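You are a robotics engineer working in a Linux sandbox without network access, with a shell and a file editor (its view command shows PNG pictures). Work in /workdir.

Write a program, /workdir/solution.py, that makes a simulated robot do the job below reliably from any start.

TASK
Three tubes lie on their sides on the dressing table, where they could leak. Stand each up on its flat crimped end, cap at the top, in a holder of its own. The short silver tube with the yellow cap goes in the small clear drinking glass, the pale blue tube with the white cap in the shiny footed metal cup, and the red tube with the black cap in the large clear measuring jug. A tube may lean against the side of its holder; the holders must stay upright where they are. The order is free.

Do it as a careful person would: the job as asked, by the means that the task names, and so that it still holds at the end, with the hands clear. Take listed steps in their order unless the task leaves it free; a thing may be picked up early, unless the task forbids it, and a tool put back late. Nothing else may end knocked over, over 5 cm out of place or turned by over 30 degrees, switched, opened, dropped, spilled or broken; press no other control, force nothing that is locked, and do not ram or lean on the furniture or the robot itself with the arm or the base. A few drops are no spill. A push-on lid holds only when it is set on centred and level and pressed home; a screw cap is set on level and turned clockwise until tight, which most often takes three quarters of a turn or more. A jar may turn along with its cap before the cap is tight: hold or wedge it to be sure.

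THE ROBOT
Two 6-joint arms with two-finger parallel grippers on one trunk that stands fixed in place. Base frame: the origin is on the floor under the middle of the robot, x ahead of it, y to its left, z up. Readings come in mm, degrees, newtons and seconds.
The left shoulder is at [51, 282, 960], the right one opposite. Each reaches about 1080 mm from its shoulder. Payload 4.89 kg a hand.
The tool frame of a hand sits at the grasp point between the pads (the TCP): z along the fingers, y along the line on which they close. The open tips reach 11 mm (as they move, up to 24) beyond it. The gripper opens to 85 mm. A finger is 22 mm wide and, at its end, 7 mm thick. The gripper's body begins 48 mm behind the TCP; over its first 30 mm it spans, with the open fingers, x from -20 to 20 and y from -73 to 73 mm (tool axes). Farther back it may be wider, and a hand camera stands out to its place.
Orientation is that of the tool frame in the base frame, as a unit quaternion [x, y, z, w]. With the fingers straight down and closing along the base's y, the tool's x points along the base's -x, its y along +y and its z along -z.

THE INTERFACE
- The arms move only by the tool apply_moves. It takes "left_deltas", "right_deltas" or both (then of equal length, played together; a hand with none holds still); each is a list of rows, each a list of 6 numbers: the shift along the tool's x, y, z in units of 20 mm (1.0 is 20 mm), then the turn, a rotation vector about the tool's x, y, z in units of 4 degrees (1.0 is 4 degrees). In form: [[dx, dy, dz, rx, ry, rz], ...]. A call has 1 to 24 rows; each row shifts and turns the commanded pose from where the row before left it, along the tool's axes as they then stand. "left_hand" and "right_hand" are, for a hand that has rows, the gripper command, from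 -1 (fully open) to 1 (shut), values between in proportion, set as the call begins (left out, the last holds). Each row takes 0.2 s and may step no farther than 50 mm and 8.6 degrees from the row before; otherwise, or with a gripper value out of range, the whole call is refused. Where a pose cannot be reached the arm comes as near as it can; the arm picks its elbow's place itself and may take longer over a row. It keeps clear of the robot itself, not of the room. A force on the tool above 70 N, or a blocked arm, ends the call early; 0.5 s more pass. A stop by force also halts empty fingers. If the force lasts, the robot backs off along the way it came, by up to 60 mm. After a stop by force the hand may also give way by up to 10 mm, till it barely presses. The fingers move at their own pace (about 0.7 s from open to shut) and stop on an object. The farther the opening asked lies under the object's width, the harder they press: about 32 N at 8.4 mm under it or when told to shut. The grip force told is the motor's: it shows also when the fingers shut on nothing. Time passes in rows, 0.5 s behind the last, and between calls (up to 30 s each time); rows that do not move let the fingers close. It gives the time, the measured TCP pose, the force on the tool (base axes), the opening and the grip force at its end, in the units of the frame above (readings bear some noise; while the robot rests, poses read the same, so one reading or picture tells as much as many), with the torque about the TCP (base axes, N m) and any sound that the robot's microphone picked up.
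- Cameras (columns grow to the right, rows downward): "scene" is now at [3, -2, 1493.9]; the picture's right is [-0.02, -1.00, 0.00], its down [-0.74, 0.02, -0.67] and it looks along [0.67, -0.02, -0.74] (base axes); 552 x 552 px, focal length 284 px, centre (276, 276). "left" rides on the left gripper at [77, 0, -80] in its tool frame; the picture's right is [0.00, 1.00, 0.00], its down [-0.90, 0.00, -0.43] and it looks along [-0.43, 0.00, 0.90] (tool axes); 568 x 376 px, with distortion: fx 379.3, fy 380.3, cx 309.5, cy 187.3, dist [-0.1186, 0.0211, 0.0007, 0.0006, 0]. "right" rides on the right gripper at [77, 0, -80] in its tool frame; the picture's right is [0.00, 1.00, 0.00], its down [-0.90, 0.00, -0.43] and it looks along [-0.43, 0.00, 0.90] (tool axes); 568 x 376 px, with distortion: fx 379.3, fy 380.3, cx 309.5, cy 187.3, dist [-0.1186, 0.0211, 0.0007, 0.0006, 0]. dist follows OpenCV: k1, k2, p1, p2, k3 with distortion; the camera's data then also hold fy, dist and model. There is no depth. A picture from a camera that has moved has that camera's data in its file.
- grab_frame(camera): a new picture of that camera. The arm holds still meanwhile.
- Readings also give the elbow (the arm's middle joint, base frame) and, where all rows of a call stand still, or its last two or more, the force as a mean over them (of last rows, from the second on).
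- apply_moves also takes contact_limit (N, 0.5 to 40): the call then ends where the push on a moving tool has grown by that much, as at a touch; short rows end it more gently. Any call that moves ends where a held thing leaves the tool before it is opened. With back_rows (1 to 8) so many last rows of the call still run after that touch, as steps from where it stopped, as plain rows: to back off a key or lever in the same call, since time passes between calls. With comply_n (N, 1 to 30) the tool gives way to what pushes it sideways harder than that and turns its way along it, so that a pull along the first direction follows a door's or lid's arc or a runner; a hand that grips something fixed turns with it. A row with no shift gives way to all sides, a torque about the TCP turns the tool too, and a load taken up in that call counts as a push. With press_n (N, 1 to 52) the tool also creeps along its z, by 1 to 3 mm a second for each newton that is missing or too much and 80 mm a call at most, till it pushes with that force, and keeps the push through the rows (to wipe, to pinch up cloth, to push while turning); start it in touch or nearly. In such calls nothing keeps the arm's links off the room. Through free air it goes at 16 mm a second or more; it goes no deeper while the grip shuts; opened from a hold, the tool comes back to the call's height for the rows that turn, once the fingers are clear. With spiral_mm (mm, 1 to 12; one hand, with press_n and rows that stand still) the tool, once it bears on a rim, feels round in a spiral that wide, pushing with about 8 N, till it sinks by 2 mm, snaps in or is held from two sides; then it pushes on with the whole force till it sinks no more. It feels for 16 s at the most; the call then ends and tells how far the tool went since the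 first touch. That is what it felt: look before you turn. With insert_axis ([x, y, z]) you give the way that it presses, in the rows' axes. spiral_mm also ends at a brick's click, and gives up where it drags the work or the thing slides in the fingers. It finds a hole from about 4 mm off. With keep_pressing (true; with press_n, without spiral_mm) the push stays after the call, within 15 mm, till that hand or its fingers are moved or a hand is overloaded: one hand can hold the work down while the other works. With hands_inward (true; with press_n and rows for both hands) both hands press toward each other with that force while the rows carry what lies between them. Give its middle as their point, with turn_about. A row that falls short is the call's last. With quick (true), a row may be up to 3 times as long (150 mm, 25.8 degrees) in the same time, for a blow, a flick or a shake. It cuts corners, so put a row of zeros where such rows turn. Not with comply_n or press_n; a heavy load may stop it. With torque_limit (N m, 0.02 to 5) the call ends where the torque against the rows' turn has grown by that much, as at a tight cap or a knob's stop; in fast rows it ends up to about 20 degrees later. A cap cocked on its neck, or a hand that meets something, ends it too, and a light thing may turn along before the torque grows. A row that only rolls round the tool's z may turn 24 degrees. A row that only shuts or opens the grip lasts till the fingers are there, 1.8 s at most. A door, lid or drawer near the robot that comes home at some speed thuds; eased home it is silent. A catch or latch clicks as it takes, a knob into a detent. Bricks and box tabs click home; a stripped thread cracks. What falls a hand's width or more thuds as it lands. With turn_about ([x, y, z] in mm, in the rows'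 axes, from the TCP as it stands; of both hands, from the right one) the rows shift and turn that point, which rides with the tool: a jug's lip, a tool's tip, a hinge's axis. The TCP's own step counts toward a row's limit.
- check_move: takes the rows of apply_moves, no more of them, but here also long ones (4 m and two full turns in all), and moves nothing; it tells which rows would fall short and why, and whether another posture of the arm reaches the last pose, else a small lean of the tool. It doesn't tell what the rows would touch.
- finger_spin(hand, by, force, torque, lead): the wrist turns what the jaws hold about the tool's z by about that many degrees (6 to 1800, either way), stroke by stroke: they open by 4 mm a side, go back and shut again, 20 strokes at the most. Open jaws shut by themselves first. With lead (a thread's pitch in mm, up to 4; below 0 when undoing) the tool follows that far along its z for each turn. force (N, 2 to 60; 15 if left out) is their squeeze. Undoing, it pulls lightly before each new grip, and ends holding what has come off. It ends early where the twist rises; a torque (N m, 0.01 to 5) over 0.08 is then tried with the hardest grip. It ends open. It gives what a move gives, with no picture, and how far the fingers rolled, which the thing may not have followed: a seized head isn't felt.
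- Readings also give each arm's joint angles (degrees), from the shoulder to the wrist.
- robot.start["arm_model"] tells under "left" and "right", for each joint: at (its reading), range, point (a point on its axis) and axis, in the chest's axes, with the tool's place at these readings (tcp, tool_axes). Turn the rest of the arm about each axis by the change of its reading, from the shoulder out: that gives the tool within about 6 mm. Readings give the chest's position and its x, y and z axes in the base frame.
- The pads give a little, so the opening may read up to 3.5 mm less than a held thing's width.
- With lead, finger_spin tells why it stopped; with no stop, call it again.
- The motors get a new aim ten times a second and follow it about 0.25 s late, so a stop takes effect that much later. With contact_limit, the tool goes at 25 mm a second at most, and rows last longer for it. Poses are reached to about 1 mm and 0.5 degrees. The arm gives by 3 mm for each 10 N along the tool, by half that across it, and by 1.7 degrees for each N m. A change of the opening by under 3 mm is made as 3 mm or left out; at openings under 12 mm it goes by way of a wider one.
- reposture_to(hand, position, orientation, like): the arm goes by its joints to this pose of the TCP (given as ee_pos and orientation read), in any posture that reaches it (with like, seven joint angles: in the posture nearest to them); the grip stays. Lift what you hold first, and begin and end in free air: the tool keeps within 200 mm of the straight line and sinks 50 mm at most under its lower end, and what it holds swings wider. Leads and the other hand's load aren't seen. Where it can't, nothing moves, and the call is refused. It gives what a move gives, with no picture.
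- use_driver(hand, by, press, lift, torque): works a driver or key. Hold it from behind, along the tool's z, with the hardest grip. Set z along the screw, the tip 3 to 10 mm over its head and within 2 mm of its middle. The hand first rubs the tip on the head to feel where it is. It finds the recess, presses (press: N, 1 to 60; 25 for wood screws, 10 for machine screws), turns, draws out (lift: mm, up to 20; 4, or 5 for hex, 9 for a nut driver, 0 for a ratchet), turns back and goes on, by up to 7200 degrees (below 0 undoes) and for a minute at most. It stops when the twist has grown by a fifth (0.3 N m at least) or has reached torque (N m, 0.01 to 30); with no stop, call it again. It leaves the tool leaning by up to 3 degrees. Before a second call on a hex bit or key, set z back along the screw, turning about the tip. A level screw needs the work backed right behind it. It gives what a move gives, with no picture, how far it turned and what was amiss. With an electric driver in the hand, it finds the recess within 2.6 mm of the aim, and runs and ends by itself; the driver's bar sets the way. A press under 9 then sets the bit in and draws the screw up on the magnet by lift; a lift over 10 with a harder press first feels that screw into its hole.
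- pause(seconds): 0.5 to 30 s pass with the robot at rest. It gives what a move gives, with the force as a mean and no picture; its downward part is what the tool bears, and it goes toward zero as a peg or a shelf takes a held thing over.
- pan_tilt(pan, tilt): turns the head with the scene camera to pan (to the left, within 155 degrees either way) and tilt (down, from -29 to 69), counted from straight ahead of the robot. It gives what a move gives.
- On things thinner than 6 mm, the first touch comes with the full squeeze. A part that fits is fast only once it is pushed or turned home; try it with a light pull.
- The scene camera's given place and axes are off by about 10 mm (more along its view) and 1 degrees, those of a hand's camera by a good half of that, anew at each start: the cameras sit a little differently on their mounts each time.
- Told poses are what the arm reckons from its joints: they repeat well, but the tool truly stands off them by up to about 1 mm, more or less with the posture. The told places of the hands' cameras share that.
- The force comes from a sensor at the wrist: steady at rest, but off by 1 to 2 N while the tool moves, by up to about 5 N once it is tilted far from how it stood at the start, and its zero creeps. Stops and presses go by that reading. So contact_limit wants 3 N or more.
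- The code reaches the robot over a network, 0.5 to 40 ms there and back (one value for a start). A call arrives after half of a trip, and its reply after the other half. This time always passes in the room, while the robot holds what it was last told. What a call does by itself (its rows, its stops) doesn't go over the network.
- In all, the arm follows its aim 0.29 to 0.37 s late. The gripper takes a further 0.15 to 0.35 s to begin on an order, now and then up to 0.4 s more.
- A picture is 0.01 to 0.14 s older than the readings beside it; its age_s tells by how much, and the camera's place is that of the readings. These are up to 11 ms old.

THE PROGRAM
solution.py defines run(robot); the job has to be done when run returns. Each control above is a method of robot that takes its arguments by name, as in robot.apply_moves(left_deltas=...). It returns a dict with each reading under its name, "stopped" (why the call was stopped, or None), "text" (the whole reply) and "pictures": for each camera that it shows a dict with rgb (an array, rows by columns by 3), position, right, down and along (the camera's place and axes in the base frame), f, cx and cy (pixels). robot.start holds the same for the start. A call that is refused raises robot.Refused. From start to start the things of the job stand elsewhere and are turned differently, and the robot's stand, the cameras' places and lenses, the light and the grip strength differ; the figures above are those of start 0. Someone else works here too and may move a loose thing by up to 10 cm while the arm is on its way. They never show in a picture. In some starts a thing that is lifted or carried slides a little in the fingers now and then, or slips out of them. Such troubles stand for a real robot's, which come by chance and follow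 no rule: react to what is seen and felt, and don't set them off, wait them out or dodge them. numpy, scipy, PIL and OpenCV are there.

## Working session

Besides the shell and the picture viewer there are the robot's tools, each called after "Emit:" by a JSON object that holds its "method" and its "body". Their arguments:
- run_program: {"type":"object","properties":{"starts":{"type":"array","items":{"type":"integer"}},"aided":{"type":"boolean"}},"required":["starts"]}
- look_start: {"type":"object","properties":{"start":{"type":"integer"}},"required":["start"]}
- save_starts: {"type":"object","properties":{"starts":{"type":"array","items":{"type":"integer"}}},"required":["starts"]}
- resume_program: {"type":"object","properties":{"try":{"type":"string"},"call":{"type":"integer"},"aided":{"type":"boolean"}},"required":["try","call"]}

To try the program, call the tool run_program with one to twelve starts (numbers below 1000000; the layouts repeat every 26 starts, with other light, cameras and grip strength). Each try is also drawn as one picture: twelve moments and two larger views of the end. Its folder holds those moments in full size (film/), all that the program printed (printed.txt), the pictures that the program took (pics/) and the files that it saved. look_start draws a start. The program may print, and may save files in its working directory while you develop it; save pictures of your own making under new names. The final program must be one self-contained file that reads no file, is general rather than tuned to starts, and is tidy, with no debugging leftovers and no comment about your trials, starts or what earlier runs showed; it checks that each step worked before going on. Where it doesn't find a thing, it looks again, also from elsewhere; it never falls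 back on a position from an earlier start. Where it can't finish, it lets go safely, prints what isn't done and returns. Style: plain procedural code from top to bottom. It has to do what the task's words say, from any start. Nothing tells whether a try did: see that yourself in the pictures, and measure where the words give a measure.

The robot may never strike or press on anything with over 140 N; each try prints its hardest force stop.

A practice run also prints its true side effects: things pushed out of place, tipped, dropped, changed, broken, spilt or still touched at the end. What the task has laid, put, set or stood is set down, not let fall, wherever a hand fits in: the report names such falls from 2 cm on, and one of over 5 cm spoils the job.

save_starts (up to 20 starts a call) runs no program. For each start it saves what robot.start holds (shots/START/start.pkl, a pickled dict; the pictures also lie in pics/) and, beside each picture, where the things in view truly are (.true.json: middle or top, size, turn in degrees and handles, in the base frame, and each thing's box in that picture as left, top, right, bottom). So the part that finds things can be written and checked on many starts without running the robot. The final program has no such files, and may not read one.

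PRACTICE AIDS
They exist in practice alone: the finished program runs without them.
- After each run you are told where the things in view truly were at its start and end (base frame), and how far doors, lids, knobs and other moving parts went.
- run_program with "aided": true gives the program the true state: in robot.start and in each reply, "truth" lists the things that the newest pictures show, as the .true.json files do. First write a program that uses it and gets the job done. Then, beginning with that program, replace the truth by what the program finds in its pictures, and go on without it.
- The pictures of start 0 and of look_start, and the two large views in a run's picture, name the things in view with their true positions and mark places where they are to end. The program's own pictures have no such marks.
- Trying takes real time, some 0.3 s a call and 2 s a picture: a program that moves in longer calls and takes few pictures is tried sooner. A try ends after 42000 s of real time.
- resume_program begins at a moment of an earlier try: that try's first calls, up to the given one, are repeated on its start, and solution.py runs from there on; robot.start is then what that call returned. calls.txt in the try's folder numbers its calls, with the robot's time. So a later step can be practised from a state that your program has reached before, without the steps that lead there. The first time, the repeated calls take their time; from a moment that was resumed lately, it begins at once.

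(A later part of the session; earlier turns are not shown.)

```bash
cd /workdir && ls && wc -l src/*.py && cat build.sh && cat src/p1.py
```

```text
base0.py
build.sh
cal0.pkl
cal0.py
cases.py
d1.py
d2.py
d3.py
d4.py
d5.py
d6.py
d7.py
d8.py
data.py
dr.sh
e1.py
e2.py
e2.sh
e3.py
e4.py
e5.py
ev1.py
ev2.py
exp1.py
exp2.py
exp3.py
exp4.py
lg.sh
meas.py
mont.py
mv.py
ortho.py
pics
prof.py
runs
shots
solution.py
solution_final_a.py
src
src_v017
src_v019
st.py
start0
tab.py
v
z.py
   11 src/bright.py
   88 src/dev.py
   28 src/fake.py
  160 src/p1.py
  389 src/p2.py
  293 src/p3.py
  376 src/p4.py
 1345 total
#!/bin/sh
cd /workdir; cat src/p1.py src/p2.py src/p3.py src/p4.py > solution.py; [ "$1" = dev ] && cat src/dev.py >> solution.py; python3 -c "import solution" && wc -l solution.py
"""Stand three tubes, cap up, in their holders.

The hand cameras survey the table and find tubes and holders by their outlines
and colours. Each tube is taken by its cap with slanted fingers, turned upright
and lowered till it touches its holder's floor. A tube that can't be taken that
way is first laid down somewhere handier. Lengths are in mm, angles in degrees.
"""
import itertools

import cv2
import numpy as np
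from scipy.ndimage import distance_transform_edt, maximum_filter
from scipy.optimize import least_squares
from scipy.spatial.transform import Rotation

UP = np.array([0.0, 0.0, 1.0])
SIDE = {"left": 1.0, "right": -1.0}

# The left arm; the right one is its mirror image. The joint ranges are the parts that are used.
SHOULDER = np.array([60.0, 420.0, 960.0])
UPPER_ARM, FOREARM, WRIST_ASIDE, WRIST_LINK, HAND_LENGTH = 425.0, 392.0, 134.0, 100.0, 242.0
JOINT_RANGES = np.array([(-100, 100), (-45, 105), (15, 155), (-55, 262), (30, 150), (-170, 170)])

# The dressing table, measured from its front edge and its middle.
TABLE_Z, TABLE_WIDTH, TABLE_DEPTH = 820.0, 1300.0, 560.0
WALLS = (665.0, -760.0)     # left and right of the middle
BACK = 445.0                # appliances stand behind this line
JUT = 50.0                  # how far their upper parts jut out
RECESS = (350.0, -100.0)    # between these lines nothing juts out
TALL_FROM = 400.0           # odds and ends may be tall behind this line and are low before it
LOW, TALL = 40.0, 240.0     # their heights
CELL = 4.0                  # the grid on which things are looked for

BURNT, BLANK = 248, 0.2     # the pixel value from which a picture is burnt out, and how much such a part counts

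MARGIN, TIGHT = 20.0, 5.0   # room kept on the way and at work
SKIM = 3.0                  # room kept between finger tips and table
ON_CAP = 3.0                # how far below its middle a cap is gripped
SPREAD = 16.0               # how much wider than a tube the fingers open to take it
RELEASE = 12.0              # and to let it go
FIRM, GENTLE = 27.0, 15.0   # the least grip in newtons on a cap and on a tube's soft body
READY = 110.0               # how far back along its fingers a hand waits before a tube
LIFT = 75.0                 # how far a tube is lifted straight up
HOVER = 30.0                # how far over the rim the crimp waits
NEAR = 24.0                 # from how far above its place a tube is lowered slowly
DETOUR = 50.0               # the cost of laying a tube down once more
ROUNDS = 30                 # of looking and taking a tube, at the most
TRIES = 3                   # to stand a held tube, or to find a next step, before that is given up

# Where the left hand looks the table over from: x, y, z, heading and tilt. The right one mirrors it.
SURVEY = [(520, 330, 1130, 0, 20), (600, 430, 1250, 0, 0), (760, 430, 1220, -70, 0),
          (740, 300, 1200, 0, -15), (760, 180, 1220, 70, 0), (620, 150, 1250, 0, 3)]

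# A tube's frame lies in the middle of its cap: z points away from the crimp, y along it.
# length: from there to the crimp; cap, neck, crimp: half widths; slope: of its axis when lying.
TUBES = {
    "silver tube": dict(holder="glass", length=111.5, cap=16.0, neck=15.0, crimp=21.0, slope=6.5,
                        colours=("yellow", "grey")),
    "blue tube": dict(holder="metal cup", length=127.5, cap=15.0, neck=13.5, crimp=19.0, slope=6.0,
                      colours=("white", "blue")),
    "red tube": dict(holder="jug", length=148.5, cap=14.0, neck=12.5, crimp=17.5, slope=4.5,
                     colours=("black", "red")),
}
# A holder's frame lies on the table under its axis; the jug's x points to its handle.
# profile: (height, radius) of the outside; lean and foot: how a tube is stood in it;
# edges: how well its outline has to fit in a picture taken past the tube.
HOLDERS = {
    "glass": dict(profile=[(0, 29.5), (95, 36)],
                  floor=6.0, clear=True, lean=8.0, foot=0.0, edges=0.45),
    "metal cup": dict(profile=[(0, 38.5), (5, 38.5), (14, 27), (22, 27), (35, 34), (48, 37), (60, 38), (72, 37),
                               (86, 34), (102, 29)],
                      floor=14.0, clear=False, lean=5.0, foot=0.0, edges=0.52),
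    "jug": dict(profile=[(0, 48.5), (145, 58.5)],
                floor=4.0, clear=True, lean=6.0, foot=6.0, edges=0.36),
}


# ---------------------------------------------------------------- geometry
# A pose is a 4 x 4 matrix; most functions also take stacks of them.

def unit(v):
    return v / np.linalg.norm(v, axis=-1, keepdims=True)


def dot(a, b):
    return (a * b).sum(-1)


def distance(a, b):
    return np.linalg.norm(a[:3, 3] - b[:3, 3])


def shift(x=0.0, y=0.0, z=0.0):
    return moved(np.eye(4), np.stack(np.broadcast_arrays(x, y, z), -1))


def turn(axis, degrees):
    """The pose turned about the named axis."""
    return step(np.multiply.outer(degrees, np.eye(6)[3 + "xyz".index(axis)]))


def step(amounts):
    """The pose for a shift and a rotation vector, six numbers in all."""
    pose = moved(np.eye(4), amounts[..., :3])
    turns = Rotation.from_rotvec(amounts[..., 3:].reshape(-1, 3), degrees=True)
    pose[..., :3, :3] = turns.as_matrix().reshape(amounts.shape[:-1] + (3, 3))
    return pose


def step_between(a, b):
    """The six numbers that lead from pose a to pose b, in a's axes."""
    change = np.linalg.inv(a) @ b
    turns = Rotation.from_matrix(change[..., :3, :3].reshape(-1, 3, 3)).as_rotvec(degrees=True)
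    return np.concatenate([change[..., :3, 3], turns.reshape(change.shape[:-2] + (3,))], -1)


def moved(pose, offset):
    """The pose shifted along the base's axes."""
    offset = np.asarray(offset, float)
    extra = np.zeros(offset.shape[:-1] + (4, 4))
    extra[..., :3, 3] = offset
    return pose + extra


def carried(pose, points):
    """Points given in a pose's frame, in the base frame."""
    return points @ np.swapaxes(pose[..., :3, :3], -1, -2) + pose[..., None, :3, 3]


def hand_pose(x, y, z, heading, tilt):
    """Fingers down, then tilted toward the heading; the camera is on the side away from it."""
    return shift(x, y, z) @ turn("z", heading) @ turn("y", 180.0 - tilt)


def lying(name, x, y, heading):
    """A tube on the table with its cap at x, y, pointing along the heading."""
    tube = TUBES[name]
    return shift(x, y, TABLE_Z + tube["cap"] + 0.7) @ turn("z", heading) @ turn("y", 90.0 - tube["slope"])


def standing(name, holder_pose, heading, lean, foot):
    """A tube on its holder's floor, its crimp set off by foot and its top leaning along the heading."""
    tube = TUBES[name]
    floor = shift(*holder_pose[:2, 3], TABLE_Z + HOLDERS[tube["holder"]]["floor"])
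    return floor @ turn("z", heading) @ shift(x=foot) @ turn("y", lean) @ shift(z=tube["length"])


def heading_of(direction):
    return np.degrees(np.arctan2(direction[..., 1], direction[..., 0]))


def axis_points(name, pose, count=2):
    """Points along a tube's axis, from the crimp to the middle of the cap."""
    return carried(pose, np.linspace(-TUBES[name]["length"], 0.0, count)[:, None] * UP)


def tip_reach(opening):
    """How far the finger tips stand beyond the TCP."""
    return np.sqrt(57.0 ** 2 - (opening / 2 - 5.9) ** 2) - 32.7
```

```bash
cd /workdir && cat src/p2.py
```

```text
# ---------------------------------------------------------------- pictures

def project(view, points):
    """Pixels of points in the base frame; what is behind the camera lands far outside."""
    local = (points - view["pose"][:3, 3]) @ view["pose"][:3, :3]
    depth = np.maximum(local[..., 2], 1e-3)
    x, y = local[..., 0] / depth, local[..., 1] / depth
    k1, k2, p1, p2 = view["dist"][:4]
    r2 = np.minimum(x * x + y * y, 4.0)
    scale = 1 + k1 * r2 + k2 * r2 * r2
    (fx, _, cx), (_, fy, cy) = view["lens"][:2]
    u = fx * (x * scale + 2 * p1 * x * y + p2 * (r2 + 2 * x * x)) + cx
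    v = fy * (y * scale + p1 * (r2 + 2 * y * y) + 2 * p2 * x * y) + cy
    return np.clip(np.stack([u, v], -1), -3000, 3000).astype(np.float32)


def sample(image, pixels):
    """An image's values at a 2-D array of pixels; zero outside."""
    return cv2.remap(image, pixels, None, cv2.INTER_LINEAR)


def hide(view, points, margin):
    """Mark the part of a view behind the hull of these points as unseen."""
    hull = cv2.convexHull(project(view, points).astype(np.int32))
    cv2.fillConvexPoly(view["seen"], hull, 0.0)
    cv2.polylines(view["seen"], [hull], True, 0.0, 2 * margin)


def hide_fingers(view, margin):
    """Start a view's map of how much each pixel counts: little where it is burnt out, nothing on the fingers."""
    view["seen"] = np.where(cv2.blur(view["rgb"][..., 1], (3, 3)) > BURNT, BLANK, 1.0).astype(np.float32)
    view["seen"][:3] = view["seen"][-3:] = view["seen"][:, :3] = view["seen"][:, -3:] = 0.0
    gap, tip = view["opening"] / 2, tip_reach(view["opening"])
    pad = [(11, gap, tip), (11, gap + 7, tip), (11, gap + 13, tip - 8), (11, gap, tip - 42), (14, gap + 16, tip - 42)]
    link = [(14, gap, tip - 38), (14, gap + 31, tip - 44), (19, 8, -60), (19, 68, -60)]
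    for part, side in itertools.product((pad, link), (1, -1)):
        corners = np.vstack([np.multiply(part, (face, side, 1)) for face in (1, -1)])
        hide(view, carried(view["tool"], corners), margin)


def new_view(picture, hand, tool, opening):
    """A hand camera's picture with its lens, its told pose and its edge maps."""
    told = moved(np.eye(4), picture["position"])
    told[:3, :3] = Rotation.from_matrix(np.stack([picture[k] for k in ("right", "down", "along")], 1)).as_matrix()
    lens = np.array([[picture["f"], 0, picture["cx"]], [0, picture["fy"], picture["cy"]], [0, 0, 1.0]])
    view = dict(hand=hand, tool=tool, opening=opening, told=told, pose=told, lens=lens,
                dist=np.asarray(picture["dist"], float), rgb=np.ascontiguousarray(picture["rgb"]), edges=[])
    light = np.log(view["rgb"].astype(np.float32) + 20.0)
    for blur, spread, faint in ((1.0, 0.7, 0.006), (1.2, 2.5, 0.003)):
        smooth = cv2.GaussianBlur(light, (0, 0), blur)
        gx, gy = cv2.Sobel(smooth, -1, 1, 0) / 8, cv2.Sobel(smooth, -1, 0, 1) / 8
        xx, yy, xy = (cv2.GaussianBlur(g.mean(-1), (0, 0), spread) for g in (gx * gx, gy * gy, gx * gy))
        strength = np.sqrt(xx + yy) + 1e-6
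        ridge = strength / (cv2.GaussianBlur(strength, (0, 0), 2.0 + 2 * spread) + strength + 2 * faint)
        view["edges"].append(np.dstack([xx - yy, 2 * xy]) * (2 * ridge / strength ** 2)[..., None])
    return view


def ramp(value, low, high):
    return np.clip((value - low) / (high - low), 0.0, 1.0)


def add_colours(view, white):
    """Maps of how well each pixel fits each colour, given the table's. A burnt-out channel adds no tint."""
    rgb = cv2.GaussianBlur(view["rgb"], (0, 0), 1.0).astype(np.float32)
    light = np.log((rgb + 4.0) / (white + 4.0)).astype(np.float32)
    r, g, b = np.moveaxis(np.where(rgb > BURNT, light.max(-1, keepdims=True), light), -1, 0)
    plain = ramp(np.maximum(abs(r - g), abs(b - g)), 0.22, 0.12)
    view["colours"] = dict(
        red=ramp(r - g, 0.55, 0.9),
        yellow=ramp(g - b, 0.6, 1.0) * ramp(abs(r - g), 0.28, 0.16),
        blue=ramp(b - g, 0.03, 0.08) * ramp(b - r, 0.05, 0.11) * ramp(g - r, 0.2, 0.12),
        black=ramp(np.maximum(r, g), -0.7, -1.1),
        white=ramp(b - r, 0.11, 0.05) * ramp(g, -0.9, -0.6) * plain,
        grey=plain * ramp(g, -1.5, -1.1),
        dark=ramp(b, -0.35, -0.7),
        pale=plain * ramp(g, -0.8, -0.5),
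        bare=np.maximum(ramp(np.maximum(abs(r - g), abs(b - g)), 0.09, 0.05) * ramp(g, -0.45, -0.3),
                        ramp(rgb.max(-1), BURNT - 4, BURNT + 4)))


def find_mounts(views):
    """How each hand camera truly sits on its mount, from details that several views share."""
    sift = cv2.SIFT_create(1500, contrastThreshold=0.015, enable_precise_upscale=True)
    details = []
    for view in views:
        grey = cv2.cvtColor(view["rgb"], cv2.COLOR_RGB2GRAY)
        keys, looks = sift.detectAndCompute(grey, (view["seen"] > 0).astype(np.uint8))
        if len(keys) > 2:
            flat = cv2.undistortPoints(np.array([[k.pt] for k in keys]), view["lens"], view["dist"])[:, 0]
            details.append((view, unit(np.c_[flat, np.ones(len(flat))]), np.sqrt(looks / looks.sum(1, keepdims=True))))
    pairs, rays = [], []
    for i, j in itertools.combinations(range(len(details)), 2):
        unlike = 1 - details[i][2] @ details[j][2].T
        best, two = unlike.argmin(1), np.sort(unlike, 1)[:, :2]
        good = (unlike.argmin(0)[best] == np.arange(len(best))) & (two[:, 0] < 0.64 * two[:, 1])
        pairs += [(i, j)] * good.sum()
        rays.append(np.stack([details[i][1][good], details[j][1][best[good]]], 1))
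    pairs, rays = np.array(pairs), np.concatenate(rays)
    told = np.array([d[0]["told"] for d in details])
    which = [list(SIDE).index(d[0]["hand"]) for d in details]

    def misses(errors):
        """By how many pixels each pair of rays fails to meet, and the nearer range."""
        poses = (told @ step(errors.reshape(2, 6))[which])[pairs]
        a, b = np.einsum("npij,npj->pni", poses[..., :3, :3], rays)
        base, across = poses[:, 1, :3, 3] - poses[:, 0, :3, 3], np.cross(a, b)
        ranges = np.array([(np.cross(base, ray) * across).sum(1) for ray in (a, b)]) / (across ** 2).sum(1)
        return views[0]["lens"][0, 0] * (base * unit(across)).sum(1) / np.hypot(*ranges), ranges.min(0)

    errors, usual = np.zeros(12), np.tile([8.0, 8.0, 12.0, 1.0, 1.0, 1.0], 2)
    miss, near = misses(errors)
    good = (abs(miss) < 20) & (near > 150) & (near < 2000)
    for tolerance in (4.0, 1.5, 0.6):
        errors = least_squares(lambda e: np.r_[misses(e)[0][good], e / usual], errors,
                               loss="cauchy", f_scale=tolerance).x
    return dict(zip(SIDE, step(errors.reshape(2, 6))))


def grid(xs, ys, z):
    return np.stack(np.meshgrid(xs, ys, [z], indexing="ij"), -1)[:, :, 0]


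def from_above(views, points, image_of):
    """Each view's values of an image at a grid of points; NaN where it doesn't show them."""
    layers = []
    for view in views:
        pixels = project(view, points)
        layer = sample(image_of(view).astype(np.float32), pixels)
        layer[sample((view["seen"] > 0).astype(np.float32), pixels) < 1] = np.nan
        layers.append(layer)
    return np.array(layers)


def mean_seen(layers, doubt=0.5):
    """The mean over the views that show a point, held back where they are few."""
    return np.nansum(layers, 0) / (np.isfinite(layers).sum(0) + doubt)


def find_table(views):
    """x of the table's front edge and y of its middle."""
    xs, ys = np.arange(400.0, 900.0, 2.0), np.arange(-900.0, 900.0, 2.0)
    light = from_above(views, grid(xs, ys, TABLE_Z), lambda view: np.log(view["rgb"].mean(-1) + 20.0))
    rise = mean_seen(np.clip(light[:, 4:] - light[:, :-4], -0.5, 0.5))
    front = xs[2:-2][rise[:, abs(ys) < 450].mean(1).argmax()]
    jump = mean_seen(np.minimum(abs(light[:, :, 4:] - light[:, :, :-4]), 0.2))[(xs > front + 10)].mean(0)
    span = int(TABLE_WIDTH / 2)
    return front, ys[2:-2][(jump[span:] + jump[:-span]).argmax()] + TABLE_WIDTH / 2


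def table_colour(views, front, middle):
    """The brightness of the table's front part, with the tint of the parts that aren't burnt out."""
    xs, ys = np.arange(20.0, BACK, 5.0), np.arange(10 - TABLE_WIDTH / 2, TABLE_WIDTH / 2 - 10, 5.0)
    rgb = from_above(views, grid(front + xs, middle + ys, TABLE_Z), lambda view: view["rgb"])
    level = np.nanmedian(rgb[:, xs < 260].min(-1))
    tint = np.median(unit(rgb[(rgb.max(-1) < BURNT - 3) & (rgb.min(-1) > 0.7 * level)]), 0)
    return level * tint / tint.min()


# ---------------------------------------------------------------- finding things

def shape_of(name, length=None):
    """What a thing looks like; of a tube, length keeps only so much below the middle of its cap.

    parts: stacks of ellipses (height, half depth, half width); patches: colours with points inside them.
    """
    if name in HOLDERS:
        heights, radii = np.transpose(HOLDERS[name]["profile"])
        z, clear = np.linspace(0.0, heights[-1], 19), HOLDERS[name]["clear"]
        inside = np.array(list(itertools.product((-14, 14), (-14, 14), (0.4 * z[-1], 0.9 * z[-1]))))
        return dict(parts=[np.c_[z, np.interp(z, heights, radii), np.interp(z, heights, radii)]], clear=clear,
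                    patches=[("pale" if clear else "dark", inside)])
    tube = TUBES[name]
    length = length or tube["length"]
    body = np.linspace((-tube["length"], 0.8, tube["crimp"]), (-14.0, tube["neck"], tube["neck"]), 18)
    cap = np.linspace((-10.0, tube["cap"], tube["cap"]), (10.0, tube["cap"], tube["cap"]), 6)
    in_cap = np.array(list(itertools.product((0,), (-9.0, 0.0, 9.0), (-2.0, 4.0))))
    in_body = np.array(list(itertools.product((0,), (-9.0, 9.0), np.linspace(6 - length, -26.0, 6))))
    return dict(parts=[body[body[:, 0] >= -length], cap], clear=False,
                patches=list(zip(tube["colours"], (in_cap, in_body))))


def surface(rings, count=40):
    """Points on a stack of ellipses, and the directions round them."""
    angle = np.arange(count) * 2 * np.pi / count
    z, a, b = rings.T[..., None]
    return (np.stack([a * np.cos(angle), b * np.sin(angle), z + 0 * angle], -1),
            np.stack([-a * np.sin(angle), b * np.cos(angle), 0 * z * angle], -1))


def outline(shape, eye):
    """Points and directions of the edges that a shape shows to an eye, in its own frame."""
    points, directions = [], []
    for rings in shape["parts"]:
        skin, around = surface(rings)
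        normal = unit(np.cross(around, np.gradient(skin, axis=0)))
        facing = (normal * (eye - skin)).sum(-1)
        i, j = np.nonzero(facing * np.roll(facing, -1, 1) < 0)
        k = (j + 1) % skin.shape[1]
        share = (facing[i, j] / (facing[i, j] - facing[i, k]))[:, None]
        points.append(skin[i, j] * (1 - share) + skin[i, k] * share)
        directions.append(np.cross(normal[i, j] * (1 - share) + normal[i, k] * share, eye - points[-1]))
        if rings[0, 1] < 1.0:
            points.append(np.linspace(-0.85, 0.85, 10)[:, None] * (0, rings[0, 2], 0) + rings[0, 0] * UP)
            directions.append(np.tile((0.0, 1.0, 0.0), (10, 1)))
        if rings is shape["parts"][-1]:
            for end, shows in ((0, facing[0] > 0), (-1, (facing[-1] > 0) | (eye[2] > rings[-1, 0]))):
                shows = shows & (np.arange(len(shows)) % len(shape["parts"]) == 0)
                points.append(skin[end, shows])
                directions.append(around[end, shows])
    points, directions = np.vstack(points), unit(np.vstack(directions))
    if shape["clear"]:
        return points, directions
    z, a, b = np.vstack(shape["parts"]).T[..., None]
    way = (z - points[:, 2]) / (eye[2] - points[:, 2] + 1e-9)
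    x, y = np.moveaxis(points[:, :2] + way[..., None] * (eye - points)[:, :2], -1, 0)
    shows = ~((way > 1e-3) & (way < 1) & (np.hypot(x / a, y / b) < 0.97)).any(0)
    return points[shows], directions[shows]


def hide_thing(view, shape, pose, margin):
    hide(view, carried(pose, surface(np.vstack(shape["parts"]), 12)[0].reshape(-1, 3)), margin)


def is_burnt_out(view, shape, pose):
    """Whether most of what a view shows of a shape's outline is too bright to be made out."""
    points, _ = outline(shape, (np.linalg.inv(pose) @ view["pose"])[:3, 3])
    seen = sample(view["seen"], project(view, carried(pose, points))[None])
    return ((seen > 0) & (seen < 0.9)).sum() > 0.6 * (seen > 0).sum()


def edge_fit(view, poses, points, directions, blur):
    """For each pose, the summed agreement of these edges with a view, and how many it shows."""
    pixels = project(view, carried(poses, points))
    du, dv = np.moveaxis(project(view, carried(poses, points + directions)) - pixels, -1, 0)
    edge, seen = sample(view["edges"][blur], pixels), sample(view["seen"], pixels)
    agreement = (edge[..., 0] * (dv * dv - du * du) - edge[..., 1] * 2 * du * dv) / (du * du + dv * dv + 1e-9)
    return np.array([(agreement * seen).sum(1), seen.sum(1)])


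def outlines_in(shape, pose, views):
    """The views that show a shape near this pose, each with its outline there."""
    shown = []
    for view in views:
        points, directions = outline(shape, (np.linalg.inv(pose) @ view["pose"])[:3, 3])
        if len(points) and sample(view["seen"], project(view, carried(pose, points))[None]).mean() > 0.15:
            shown.append((view, points, directions))
    return shown


def likeness(shape, poses, shown, blur):
    """For each pose, how well the outline and how well the colours fit, both up to about 1."""
    edges, colours = np.zeros((2, len(poses))), np.zeros((len(shape["patches"]), 2, len(poses)))
    for view, points, directions in shown:
        edges += edge_fit(view, poses, points, directions, blur)
        for total, (colour, inside) in zip(colours, shape["patches"]):
            pixels = project(view, carried(poses, inside))
            seen = sample(view["seen"], pixels)
            total += (sample(view["colours"][colour], pixels) * seen).sum(1), seen.sum(1)
    return edges[0] / (edges[1] + 10), (colours[:, 0] / (colours[:, 1] + 1)).prod(0) ** (1 / len(colours))


def fit(shape, pose, views, spread, rounds=8, tries=250):
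    """Move a pose till the shape fits the views best, searching by spread (six numbers, own axes).

    Returns a match: the pose, and how well outline and colours fit there.
    """
    random, spread = np.random.default_rng(0), np.asarray(spread, float)
    mean, scatter = np.zeros(6), np.diag(spread ** 2)
    for number in range(rounds):
        shown = outlines_in(shape, pose @ step(mean), views)
        amounts = random.multivariate_normal(mean, scatter, tries, method="eigh", check_valid="ignore")
        edges, colours = likeness(shape, pose @ step(amounts), shown, int(number < rounds // 3))
        strain = ((amounts / np.maximum(spread, 1e-3)) ** 2).sum(1)
        best = amounts[np.argsort(0.002 * strain - edges - 0.3 * colours)[:tries // 12]]
        scatter = (best - mean).T @ (best - mean) / len(best)
        mean = best.mean(0)
    pose = pose @ step(mean)
    edges, colours = likeness(shape, pose[None], outlines_in(shape, pose, views), 0)
    return dict(pose=pose, edges=edges[0], colours=colours[0])


def merit(match):
    return match["edges"] + 0.5 * match["colours"]


def believed(match):
    return match["edges"] > 0.33 and match["colours"] > 0.33


def peaks(values, points, count):
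    """The points at the highest local peaks of a grid of values."""
    tops = np.argwhere(values == maximum_filter(values, 7))
    return [points[i, j] for i, j in sorted(tops, key=lambda top: -values[tuple(top)])[:count]]


def best_fit(shape, groups, views, spread):
    """The best match that comes of trying groups of nearby poses and fitting the most promising."""
    picks = []
    for poses in groups:
        scores = sum(likeness(shape, poses, outlines_in(shape, poses[len(poses) // 2], views), 1))
        picks.append((scores.max(), poses[scores.argmax()]))
    picks.sort(key=lambda pick: -pick[0])
    best = max((fit(shape, pose, views, spread, 6) for _, pose in picks[:5]), key=merit)
    return max(best, fit(shape, best["pose"], views, np.multiply(spread, 0.6)), key=merit)


def combinations(*ranges):
    return np.reshape(np.meshgrid(*ranges, indexing="ij"), (len(ranges), -1)).astype(float)


def handle_heading(pose, views):
    """Where the jug's handle points, from its edges and those of the spout."""
    lines = [((59, y, 130), (90, y, 128)) for y in (-8, 8)] + [((95, y, 120), (95, y, 28)) for y in (-8, 8)]
    lines += [((x, 0, 120), (x, 0, 28)) for x in (88, 101)] + [((-53, y, 145), (-70, 0.15 * y, 145)) for y in (-26, 26)]
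    points = np.vstack([np.linspace(*line, 8) for line in lines])
    directions = unit(np.repeat(np.diff(lines, axis=1)[:, 0], 8, 0))
    headings = np.arange(0.0, 360.0, 2.0)
    total = sum(edge_fit(view, pose @ turn("z", headings), points, directions, 1) for view in views)
    return headings[(total[0] / (total[1] + 20)).argmax()]


def find_holder(name, views, xs, ys):
    """The best match for a holder over a grid of places."""
    shape, places = shape_of(name), grid(xs, ys, TABLE_Z)
    points, directions = (part.reshape(-1, 3) for part in surface(shape["parts"][0][[0, -1]], 20))
    total = np.zeros((2,) + places.shape[:2])
    for view in views:
        shown = sample(view["seen"], project(view, places + 50 * UP)) > 0
        for row in np.flatnonzero(shown.any(1)):
            total[:, row, shown[row]] += edge_fit(view, shift(*places[row, shown[row]].T), points, unit(directions), 1)
    colour, inside = shape["patches"][0]
    tint = mean_seen(from_above(views, places + inside.mean(0), lambda view: view["colours"][colour]))
    matches = [fit(shape, shift(*place), views, (3, 3, 0, 0, 0, 0), 6, 60)
               for place in peaks(total[0] / (total[1] + 30) + 0.2 * tint, places, 14)]
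    match = max(matches, key=lambda match: match["edges"] + 0.3 * match["colours"])
    if name == "jug":
        match["pose"] = match["pose"] @ turn("z", handle_heading(match["pose"], views))
    return match


def find_lying(name, views, xs, ys, doubted):
    """The best match for a lying tube over a grid of places.

    Where it is a close call which end is the cap, poses at which grips have failed count against it.
    """
    tube, places = TUBES[name], grid(xs, ys, TABLE_Z + 15)
    by_cap = tube["colours"][0] == "yellow"
    colour, reach = (tube["colours"][0], 0.0) if by_cap else (tube["colours"][1], tube["length"] / 2 + 5)
    tint = mean_seen(from_above(views, places, lambda view: view["colours"][colour]))
    yaw, along, aside = combinations(np.arange(-12, 13, 6), np.arange(-7, 8) * (1 if by_cap else 6), (-4, 0, 4))
    groups = [shift(x, y) @ turn("z", heading + yaw) @ lying(name, reach + along, aside, 0.0)
              for x, y, _ in peaks(cv2.GaussianBlur(tint, (0, 0), 1.5 if by_cap else 4.0), places, 3)
              for heading in np.arange(0.0, 360.0, 30.0)]
    match = best_fit(shape_of(name), groups, views, (3, 3, 5, 3, 2, 5))
    turned = lying(name, *axis_points(name, match["pose"])[0, :2], heading_of(-match["pose"][:3, 2]))
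    match = max(match, fit(shape_of(name), turned, views, (3, 3, 8, 3, 2, 5)),
                key=lambda each: merit(each) - 0.08 * min(sum(distance(each["pose"], pose) < 20 for pose in doubted), 2))
    match["pose"][2, 3] = max(match["pose"][2, 3], TABLE_Z + tube["cap"])
    return match


def find_standing(name, views, holder_pose):
    """The best match for a tube that stands cap up in its holder."""
    holder = HOLDERS[TUBES[name]["holder"]]
    height, radius = holder["profile"][-1]
    shows = None if holder["clear"] else TUBES[name]["length"] - (height - holder["floor"]) + 8
    yaw, foot, top = combinations((-10, 0, 10), np.linspace(-0.6, 0.6, 5) * radius,
                                  np.linspace(0.2, 1.0, 5) * (radius - 13))
    lean = np.degrees(np.arctan2(top - foot, height - holder["floor"]))
    groups = [standing(name, holder_pose, heading + yaw, lean, foot) for heading in np.arange(0.0, 360.0, 30.0)]
    return best_fit(shape_of(name, shows), groups, views, (3, 3, 2, 2, 2, 10))


def find_clutter(views, xs, ys, things):
    """For a grid of places, whether something other than the tubes and holders may lie there."""
    places = grid(xs, ys, TABLE_Z + 3)
    layers = np.sort(np.nan_to_num(from_above(views, places, lambda view: view["colours"]["bare"])), 0)
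    clutter = layers[-2] < 0.5
    for name, pose in things.items():
        if name in TUBES:
            points, radius = axis_points(name, pose, 20), 30.0
        else:
            points, radius = [pose[:3, 3]], np.max(HOLDERS[name]["profile"], 0)[1] + 15
        for point in points:
            clutter &= np.linalg.norm((places - point)[..., :2], axis=-1) > radius
    return clutter
```

```bash
cd /workdir && cat src/p3.py
```

```text
# ---------------------------------------------------------------- the arms and the room

def arm_at(hand, angles):
    """The tool's pose at these joint angles, and the places of the elbow and the three wrist joints."""
    side, a = SIDE[hand], np.moveaxis(angles, -1, 0)
    elbow = shift(*SHOULDER * (1, side, 1)) @ turn("z", -side * a[0]) @ turn("y", a[1]) @ shift(z=UPPER_ARM)
    first = elbow @ turn("y", a[2]) @ shift(z=FOREARM)
    second = first @ turn("y", 90 - a[3]) @ shift(y=-side * WRIST_ASIDE)
    third = second @ shift(z=WRIST_LINK) @ turn("z", side * (a[4] - 90)) @ turn("y", 90.0)
    tool = third @ turn("z", -side * a[5]) @ shift(z=HAND_LENGTH)
    return tool, np.stack([joint[..., :3, 3] for joint in (elbow, first, second, third)], -2)


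def angles_for(hand, tool):
    """The joint angles for a tool pose, elbow up; out of reach, the elbow comes out straight."""
    side, x, z = SIDE[hand], tool[..., :3, 0], tool[..., :3, 2]
    wrist = tool[..., :3, 3] - HAND_LENGTH * z - SHOULDER * (1, side, 1)
    offset = np.arcsin(np.minimum(WRIST_ASIDE / np.linalg.norm(wrist[..., :2], axis=-1), 1.0))
    swing = np.arctan2(wrist[..., 1], wrist[..., 0]) + side * offset
    ahead = np.stack([np.cos(swing), np.sin(swing), 0 * swing], -1)
    aside = np.cross(UP, ahead)
    link = unit(np.cross(z, aside))
    out, up = dot(wrist - WRIST_LINK * link, ahead), dot(wrist - WRIST_LINK * link, UP)
    bend = np.arccos(np.clip((out ** 2 + up ** 2 - UPPER_ARM ** 2 - FOREARM ** 2) / (2 * UPPER_ARM * FOREARM), -1, 1))
    lift = np.arctan2(out, up) - np.arctan2(FOREARM * np.sin(bend), UPPER_ARM + FOREARM * np.cos(bend))
    pitch = lift + bend + np.pi / 2 - np.arctan2(dot(link, ahead), dot(link, UP))
    roll = np.arctan2(dot(x, np.cross(link, z)), -dot(x, link))
    return np.degrees(np.stack([-side * swing, lift, bend, pitch, np.arccos(-side * dot(z, aside)), -side * roll], -1))


def slack(angles):
    """How far the joint nearest to an end of its range is from there."""
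    return np.minimum(angles - JOINT_RANGES[:, 0], JOINT_RANGES[:, 1] - angles).min(-1)


def balls_at(hand, angles, opening, held=None):
    """Centres and radii of balls that cover hand, camera, wrist, forearm and a held tube."""
    gap, tip = opening / 2, tip_reach(opening)
    finger = np.array([(11, gap + 4, tip, 0), (5, gap + 6, tip - 7, 7), (4, gap + 6, tip - 19, 9),
                       (4, gap + 9, tip - 32, 11), (4, gap + 18, tip - 46, 15), (5, gap / 2 + 35, -48, 16),
                       (5, 53, -77, 18)])
    balls = [finger * (face, side, 1, 1) for face in (1, -1) for side in (1, -1)]
    balls += [(0, 0, -75, 30), (-42, 0, -102, 26), (50, 0, -115, 22), (81, 0, -99, 32)]
    balls += [(0, 0, z, 42) for z in range(-115, -240, -30)]
    if held:
        balls.append(np.c_[axis_points(held["name"], held["in_hand"], 8), np.full(8, TUBES[held["name"]]["crimp"])])
    balls = np.vstack(balls)
    tool, joints = arm_at(hand, angles)
    on_arm = np.vstack([np.linspace((1, 0, 0, 0), (0, 1, 0, 0), 7), (0, 0.5, 0.5, 0), (0, 0, 1, 0), (0, 0, 0, 1)])
    centres = np.concatenate([carried(tool, balls[:, :3]), on_arm @ joints], -2)
    return centres, np.r_[balls[:, 3], np.full(len(on_arm), 65.0)]


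def block(start, end, radius, top=np.inf, bottom=-np.inf, ring=0.0):
    """An upright block round a line on the table, its heights from the top; with ring, a hollow one."""
    return np.asarray(start[:2], float), np.asarray(end[:2], float), radius, top, bottom, ring


def blocks_around(world, hand, but):
    """The walls, the appliances at the back, the other arm at rest and the things of the job but one."""
    front, middle, far = world["front"], world["middle"], 3000.0
    blocks = [block((front + BACK + far, -far), (front + BACK + far, far), far),
              block(SHOULDER * (1, -SIDE[hand], 1), rest_pose(other(hand))[:3, 3], 150.0)]
    for side, wall, recess in zip(SIDE.values(), WALLS, RECESS):
        blocks += [block((-far, middle + wall + side * far), (far, middle + wall + side * far), far),
                   block((front + BACK, middle + recess + side * JUT), (front + BACK, side * far), JUT, 300.0, 170.0)]
    for name, pose in world["things"].items():
        if name in HOLDERS:
            place, (heights, radii) = pose[:3, 3], np.transpose(HOLDERS[name]["profile"])
            blocks += [block(place, place, radii.max(), heights[-1] - 25),
                       block(place, place, 1.5, heights[-1], ring=radii[-1] - 1.5)]
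        elif name != but:
            ends = axis_points(name, pose)
            blocks.append(block(*ends, TUBES[name]["crimp"], ends[:, 2].max() - TABLE_Z + TUBES[name]["cap"]))
        if name == "jug":
            blocks += [block(*carried(pose, np.array([(60, 0, 0), (91, 0, 0)])), 13.0, 132.0),
                       block(*carried(pose, np.array([(-62, -8, 0), (-62, 8, 0)])), 10.0, 146.0, 110.0)]
    return blocks


def apart(level, upright):
    """The distance from a block, given how far outside it one is on the level and upright."""
    return np.hypot(np.maximum(level, 0), np.maximum(upright, 0)) + np.minimum(np.maximum(level, upright), 0)


def from_clutter(world, kind, points):
    """How far points are, on the level, from the low or the tall odds and ends on the table."""
    cells = (points[..., :2] - (world["front"], world["middle"] - TABLE_WIDTH / 2)) / CELL
    i, j = np.moveaxis(np.clip(cells.round(), 0, np.subtract(world[kind].shape, 1)).astype(int), -1, 0)
    return world[kind][i, j]


def from_obstacles(world, hand, but, points):
    """How far points are from whatever stands on or round the table."""
    height = points[..., 2] - TABLE_Z
    nearest = apart(from_clutter(world, "tall", points) - 10, height - TALL)
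    for start, end, radius, top, bottom, ring in blocks_around(world, hand, but):
        line, offset = end - start, points[..., :2] - start
        offset = offset - np.clip(offset @ line / (line @ line + 1e-9), 0, 1)[..., None] * line
        level = abs(np.hypot(offset[..., 0], offset[..., 1]) - ring) - radius
        nearest = np.minimum(nearest, apart(level, np.maximum(height - top, bottom - height)))
    return nearest


def room_at(world, hand, angles):
    """How much room the arm has, as it is now, at these joint angles, keeping above the low odds and ends."""
    held = held_by(world, hand)
    centres, radii = balls_at(hand, angles, world["readings"][hand + "_width"], held)
    gaps = np.minimum(from_obstacles(world, hand, held and held["name"], centres), centres[..., 2] - TABLE_Z - LOW)
    return np.where(slack(angles) > -4, (gaps - radii).min(-1), -np.inf)


def overhang(world, hand, tools):
    """How far a held tube is, at these tool poses, outside the part of the table that would catch it."""
    held = held_by(world, hand)
    if not held:
        return 0.0
    x, y, _ = axis_points(held["name"], tools @ held["in_hand"], 3)[:, 1].T
    return np.maximum(world["front"] + 80 - x, 0) + np.maximum(abs(y - world["middle"]) - TABLE_WIDTH / 2 + 80, 0)


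def held_by(world, hand):
    return world["held"] if world["held"] and world["held"]["hand"] == hand else None


def other(hand):
    return "right" if hand == "left" else "left"


def rest_pose(hand):
    return hand_pose(420.0, SIDE[hand] * 420.0, 1200.0, 0.0, 0.0)


# ---------------------------------------------------------------- planning

def route(world, hand, start, goal, margin):
    """Joint angles at the corners of a short way between two tool poses that keeps a margin, or None."""
    back, pull, inward, rise = combinations((0, 60), (0, 40, 110, 220), (0, 120), (0, 60, 130, 220))
    stops = []
    for end in (start, goal):
        poses = moved(end @ shift(z=-back), np.c_[-pull, -SIDE[hand] * inward, rise])
        angles = angles_for(hand, poses)
        room = room_at(world, hand, np.linspace(angles[0], angles, 12))
        clear = (room[-1] > margin) & (room.min(0) > min(room[0, 0] - 1.5, margin))
        lengths = np.linalg.norm(angles - angles[0], axis=1) + overhang(world, hand, poses)
        stops.append([(angles[0], angles[i], lengths[i]) for i in np.flatnonzero(clear)])
    ways = sorted(itertools.product(*stops),
                  key=lambda way: way[0][2] + way[1][2] + np.linalg.norm(way[0][1] - way[1][1]))
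    for (first, second, _), (last, third, _) in ways[:800]:
        if room_at(world, hand, np.linspace(second, third, 50)).min() > margin:
            return np.array([first, second, third, last])
    return route(world, hand, start, goal, margin / 2) if margin / 2 > TIGHT else None


def effort(world, hand, name, tools, opening, rise):
    """The cost of working on a tube at these tool poses, with ways up and back; infinite where it can't be done."""
    line = [moved(tools, up * UP) for up in np.linspace(0.0, rise, 5)]
    line += [tools @ shift(z=-back) for back in (25.0, 60.0, READY)]
    angles = angles_for(hand, np.array(line))
    spare = slack(angles).min(0)
    costs = np.where(spare > 0, 10 * ramp(spare, 20.0, 0.0), np.inf)
    centres, radii = balls_at(hand, angles[:, spare > 0], opening)
    room = (from_obstacles(world, hand, name, centres) - radii).min(0)
    height = centres[..., 2] - radii - TABLE_Z
    clutter = np.where(height < LOW, from_clutter(world, "low", centres) - radii, np.inf).min((0, 2))
    crowding = 15 * (ramp(room, np.minimum(12 + radii, 35), TIGHT) ** 2).sum(1) + 40 * ramp(clutter, 6.0, -10.0)
    clear = (room > TIGHT) & (height.min(0) > np.where(radii > 20, 12.0, 0.0))
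    costs[spare > 0] += np.where(clear.all(1), crowding, np.inf)
    return costs


def grasp_at(name, pose, below, yaw, tilt, roll):
    """The tool pose that takes a lying tube so far below the middle of its cap, as deep as the table allows."""
    cap, point = TUBES[name]["cap"], pose[..., :3, 3] - np.asarray(below)[..., None] * pose[..., :3, 2]
    tool = moved(turn("z", heading_of(pose[..., :3, 2]) + yaw) @ turn("x", roll) @ turn("y", 180.0 - tilt), point)
    x, y, z = np.moveaxis(abs(tool[..., 2, :3]), -1, 0)
    depth = np.minimum((point[..., 2] - TABLE_Z - SKIM - 11 * x - (cap + 12) * y) / z, 11.0)
    return tool @ shift(z=depth - tip_reach(2 * cap))


def in_hand_after(name, pose, below, yaw, tilt, roll):
    """The tube's pose in the tool frame once the fingers have shut and turned it square."""
    return np.linalg.inv(grasp_at(name, pose, below, 180 * np.round(yaw / 180), tilt, roll)) @ pose


def width_at(name, below):
    """How wide a tube is between pads set so far below the middle of its cap."""
    tube = TUBES[name]
    if below < 22:
        return 2 * tube["cap"]
    return 2 * np.interp(below + 10, (14, tube["length"]), (tube["neck"], tube["crimp"]))


def grasp_costs(world, hand, name, pose, below, yaw, tilt, roll):
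    """The cost of grips. It is higher where the pads barely pass the tube's axis, where they would turn
    the tube against something, and where they have failed before."""
    tools = grasp_at(name, pose, below, yaw, tilt, roll)
    corners = [(x, 0, tip_reach(2 * TUBES[name]["cap"])) for x in (-11, 11)]
    bite = carried(np.linalg.inv(pose) @ tools, np.array(corners))[..., 0].max(-1)
    costs = effort(world, hand, name, tools, width_at(name, below) + SPREAD, LIFT)
    squared = tools @ in_hand_after(name, pose, below, yaw, tilt, roll)
    before, after = (from_obstacles(world, hand, name, axis_points(name, tube, 6)) for tube in (pose, squared))
    costs += 6 * np.maximum(np.minimum(before, TUBES[name]["crimp"] + 4) - after, 0).max(-1)
    for _, tool in world["failed"]:
        costs += 40 * (np.linalg.norm((tools - tool)[..., :3, 3], axis=-1) < 15)
    return costs + np.where(bite > 2, 50 * ramp(bite, 12.0, 2.0), np.inf) + abs((yaw + 90) % 180 - 90) + 0.7 * abs(roll)


def hover_height(holder):
    return HOLDERS[holder]["profile"][-1][0] - HOLDERS[holder]["floor"] + HOVER


def stand_costs(world, hand, name, in_hand):
    """Poses for a tube in its holder, and the cost of each for a tube held so."""
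    holder = TUBES[name]["holder"]
    headings, opening = np.arange(0.0, 360.0, 10.0), 2 * TUBES[name]["cap"] + RELEASE
    targets = standing(name, world["things"][holder], headings, HOLDERS[holder]["lean"], HOLDERS[holder]["foot"])
    return targets, effort(world, hand, name, targets @ np.linalg.inv(in_hand), opening, hover_height(holder))


def cap_costs(world, hand, name, poses, yaws, rolls):
    """Grips on the cap, and for each of a stack of lying poses their cost up to standing the tube."""
    yaw, tilt, roll = combinations(yaws, np.arange(-54.0, -14.0, 6.0), rolls)
    in_hand = in_hand_after(name, poses[0], ON_CAP, 0.0, *np.reshape([tilt, roll], (2, len(yaws), -1))[:, 0])
    ahead = np.tile(stand_costs(world, hand, name, in_hand[:, None])[1].min(1), len(yaws)) + 0.5 * abs(tilt + 42)
    return np.c_[yaw, tilt, roll], grasp_costs(world, hand, name, poses[:, None], ON_CAP, yaw, tilt, roll) + ahead


def free_spots(world, hand, name):
    """The roomiest poses for a tube on the table, some for each heading."""
    heading, ahead, aside = combinations(np.arange(0, 360, 30), np.arange(60, 320, 40), np.arange(-520, 521, 40))
    spots = lying(name, world["front"] + ahead, world["middle"] + aside, heading)
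    points = carried(spots, np.linspace(-TUBES[name]["length"], 40.0, 9)[:, None] * UP)
    room = np.minimum(from_obstacles(world, hand, name, points) - 20, from_clutter(world, "low", points)).min(1)
    inside = points[..., 0].min(1) - world["front"]
    worth = np.minimum(room, 70) + 0.3 * np.minimum(inside, 90) - 0.05 * abs(aside)
    ranked = [i for i in np.argsort(-worth) if room[i] > 30 and inside[i] > 15]
    return spots[[i for each in np.unique(heading) for i in [i for i in ranked if heading[i] == each][:12]]]


def lay_costs(world, hand, name, in_hand, pose, spots):
    """The cost of bringing a tube held so from a pose to each of these spots."""
    carrying = 0.02 * np.linalg.norm(step_between(pose, spots), axis=-1)
    near_edge = 0.1 * np.maximum(world["front"] + 130 - spots[:, 0, 3], 0)
    tools = moved(spots @ np.linalg.inv(in_hand), 4 * UP)
    return carrying + near_edge + effort(world, hand, name, tools, 2 * TUBES[name]["crimp"] + RELEASE, LIFT)


def plan_by_cap(world, hand, name):
    """The cheapest way to take a tube by its cap and stand it."""
    grips, costs = cap_costs(world, hand, name, world["things"][name][None], (0, -8, 8), (0, -10, 10))
    return dict(cost=costs.min(), hand=hand, name=name, grip=(ON_CAP, *grips[costs.argmin()]), spot=None)


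def plan_by_body(world, hand, name):
    """The cheapest way to take a tube anywhere and lay it where it can be taken by its cap, or else in the open."""
    pose, grips, costs = world["things"][name], [], []
    yaws = np.add.outer((0, 180), (-16, -8, 0, 8, 16)).ravel()
    turns = combinations(yaws, (-48, -39, -30, -18, -6, 6, 18, 30, 39), (0, -10, 10, -18, 18))
    for below in (ON_CAP, 35.0, 48.0, 62.0, 76.0, 90.0):
        grips += [(below, *grip) for grip in turns.T]
        costs += list(grasp_costs(world, hand, name, pose, below, *turns) + 15 * (below > ON_CAP) + 0.2 * abs(turns[1]))
    best, spots = np.argsort(costs)[:30], free_spots(world, hand, name)
    if len(spots) == 0 or np.isinf(min(costs)):
        return dict(cost=np.inf)
    grips, costs = np.array(grips)[best], np.array(costs)[best]
    ahead = np.min([cap_costs(world, taker, name, spots, (0,), (0,))[1].min(1) for taker in SIDE], 0)
    ahead = np.minimum(ahead, ahead.min() + 3 * DETOUR)
    in_hand = in_hand_after(name, pose, *grips.T)
    total = costs[:, None] + lay_costs(world, hand, name, in_hand[:, None], pose, spots) + ahead
    grip, spot = np.unravel_index(total.argmin(), total.shape)
    return dict(cost=total.min() + DETOUR, hand=hand, name=name, grip=grips[grip], spot=spots[spot])


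def best_plan(world, names):
    """The cheapest next step for one of these tubes, or None."""
    plans = [plan_by_cap(world, hand, name) for name in names for hand in SIDE]
    if all(plan["cost"] > DETOUR for plan in plans):
        plans += [plan_by_body(world, hand, name) for name in names for hand in SIDE]
    return min((plan for plan in plans if np.isfinite(plan["cost"])), key=lambda plan: plan["cost"], default=None)


def viewpoints(world, hand, point, near):
    """Clear tool poses from which the camera sees a point, past a held tube, nearest to a pose first."""
    asides = (-105, 105) if held_by(world, hand) else (0,)
    heading, tilt, aside = combinations(np.arange(0, 360, 15), (-15, 0, 15, 30), asides)
    poses = hand_pose(*point, heading, tilt) @ shift(10.0, aside, -250.0)
    angles = angles_for(hand, poses)
    clear = (room_at(world, hand, angles) > MARGIN + 10) & (slack(angles) > 0)
    costs = np.linalg.norm(angles - angles_for(hand, near), axis=1) + overhang(world, hand, poses)
    return poses[clear][np.argsort(costs[clear])]
```

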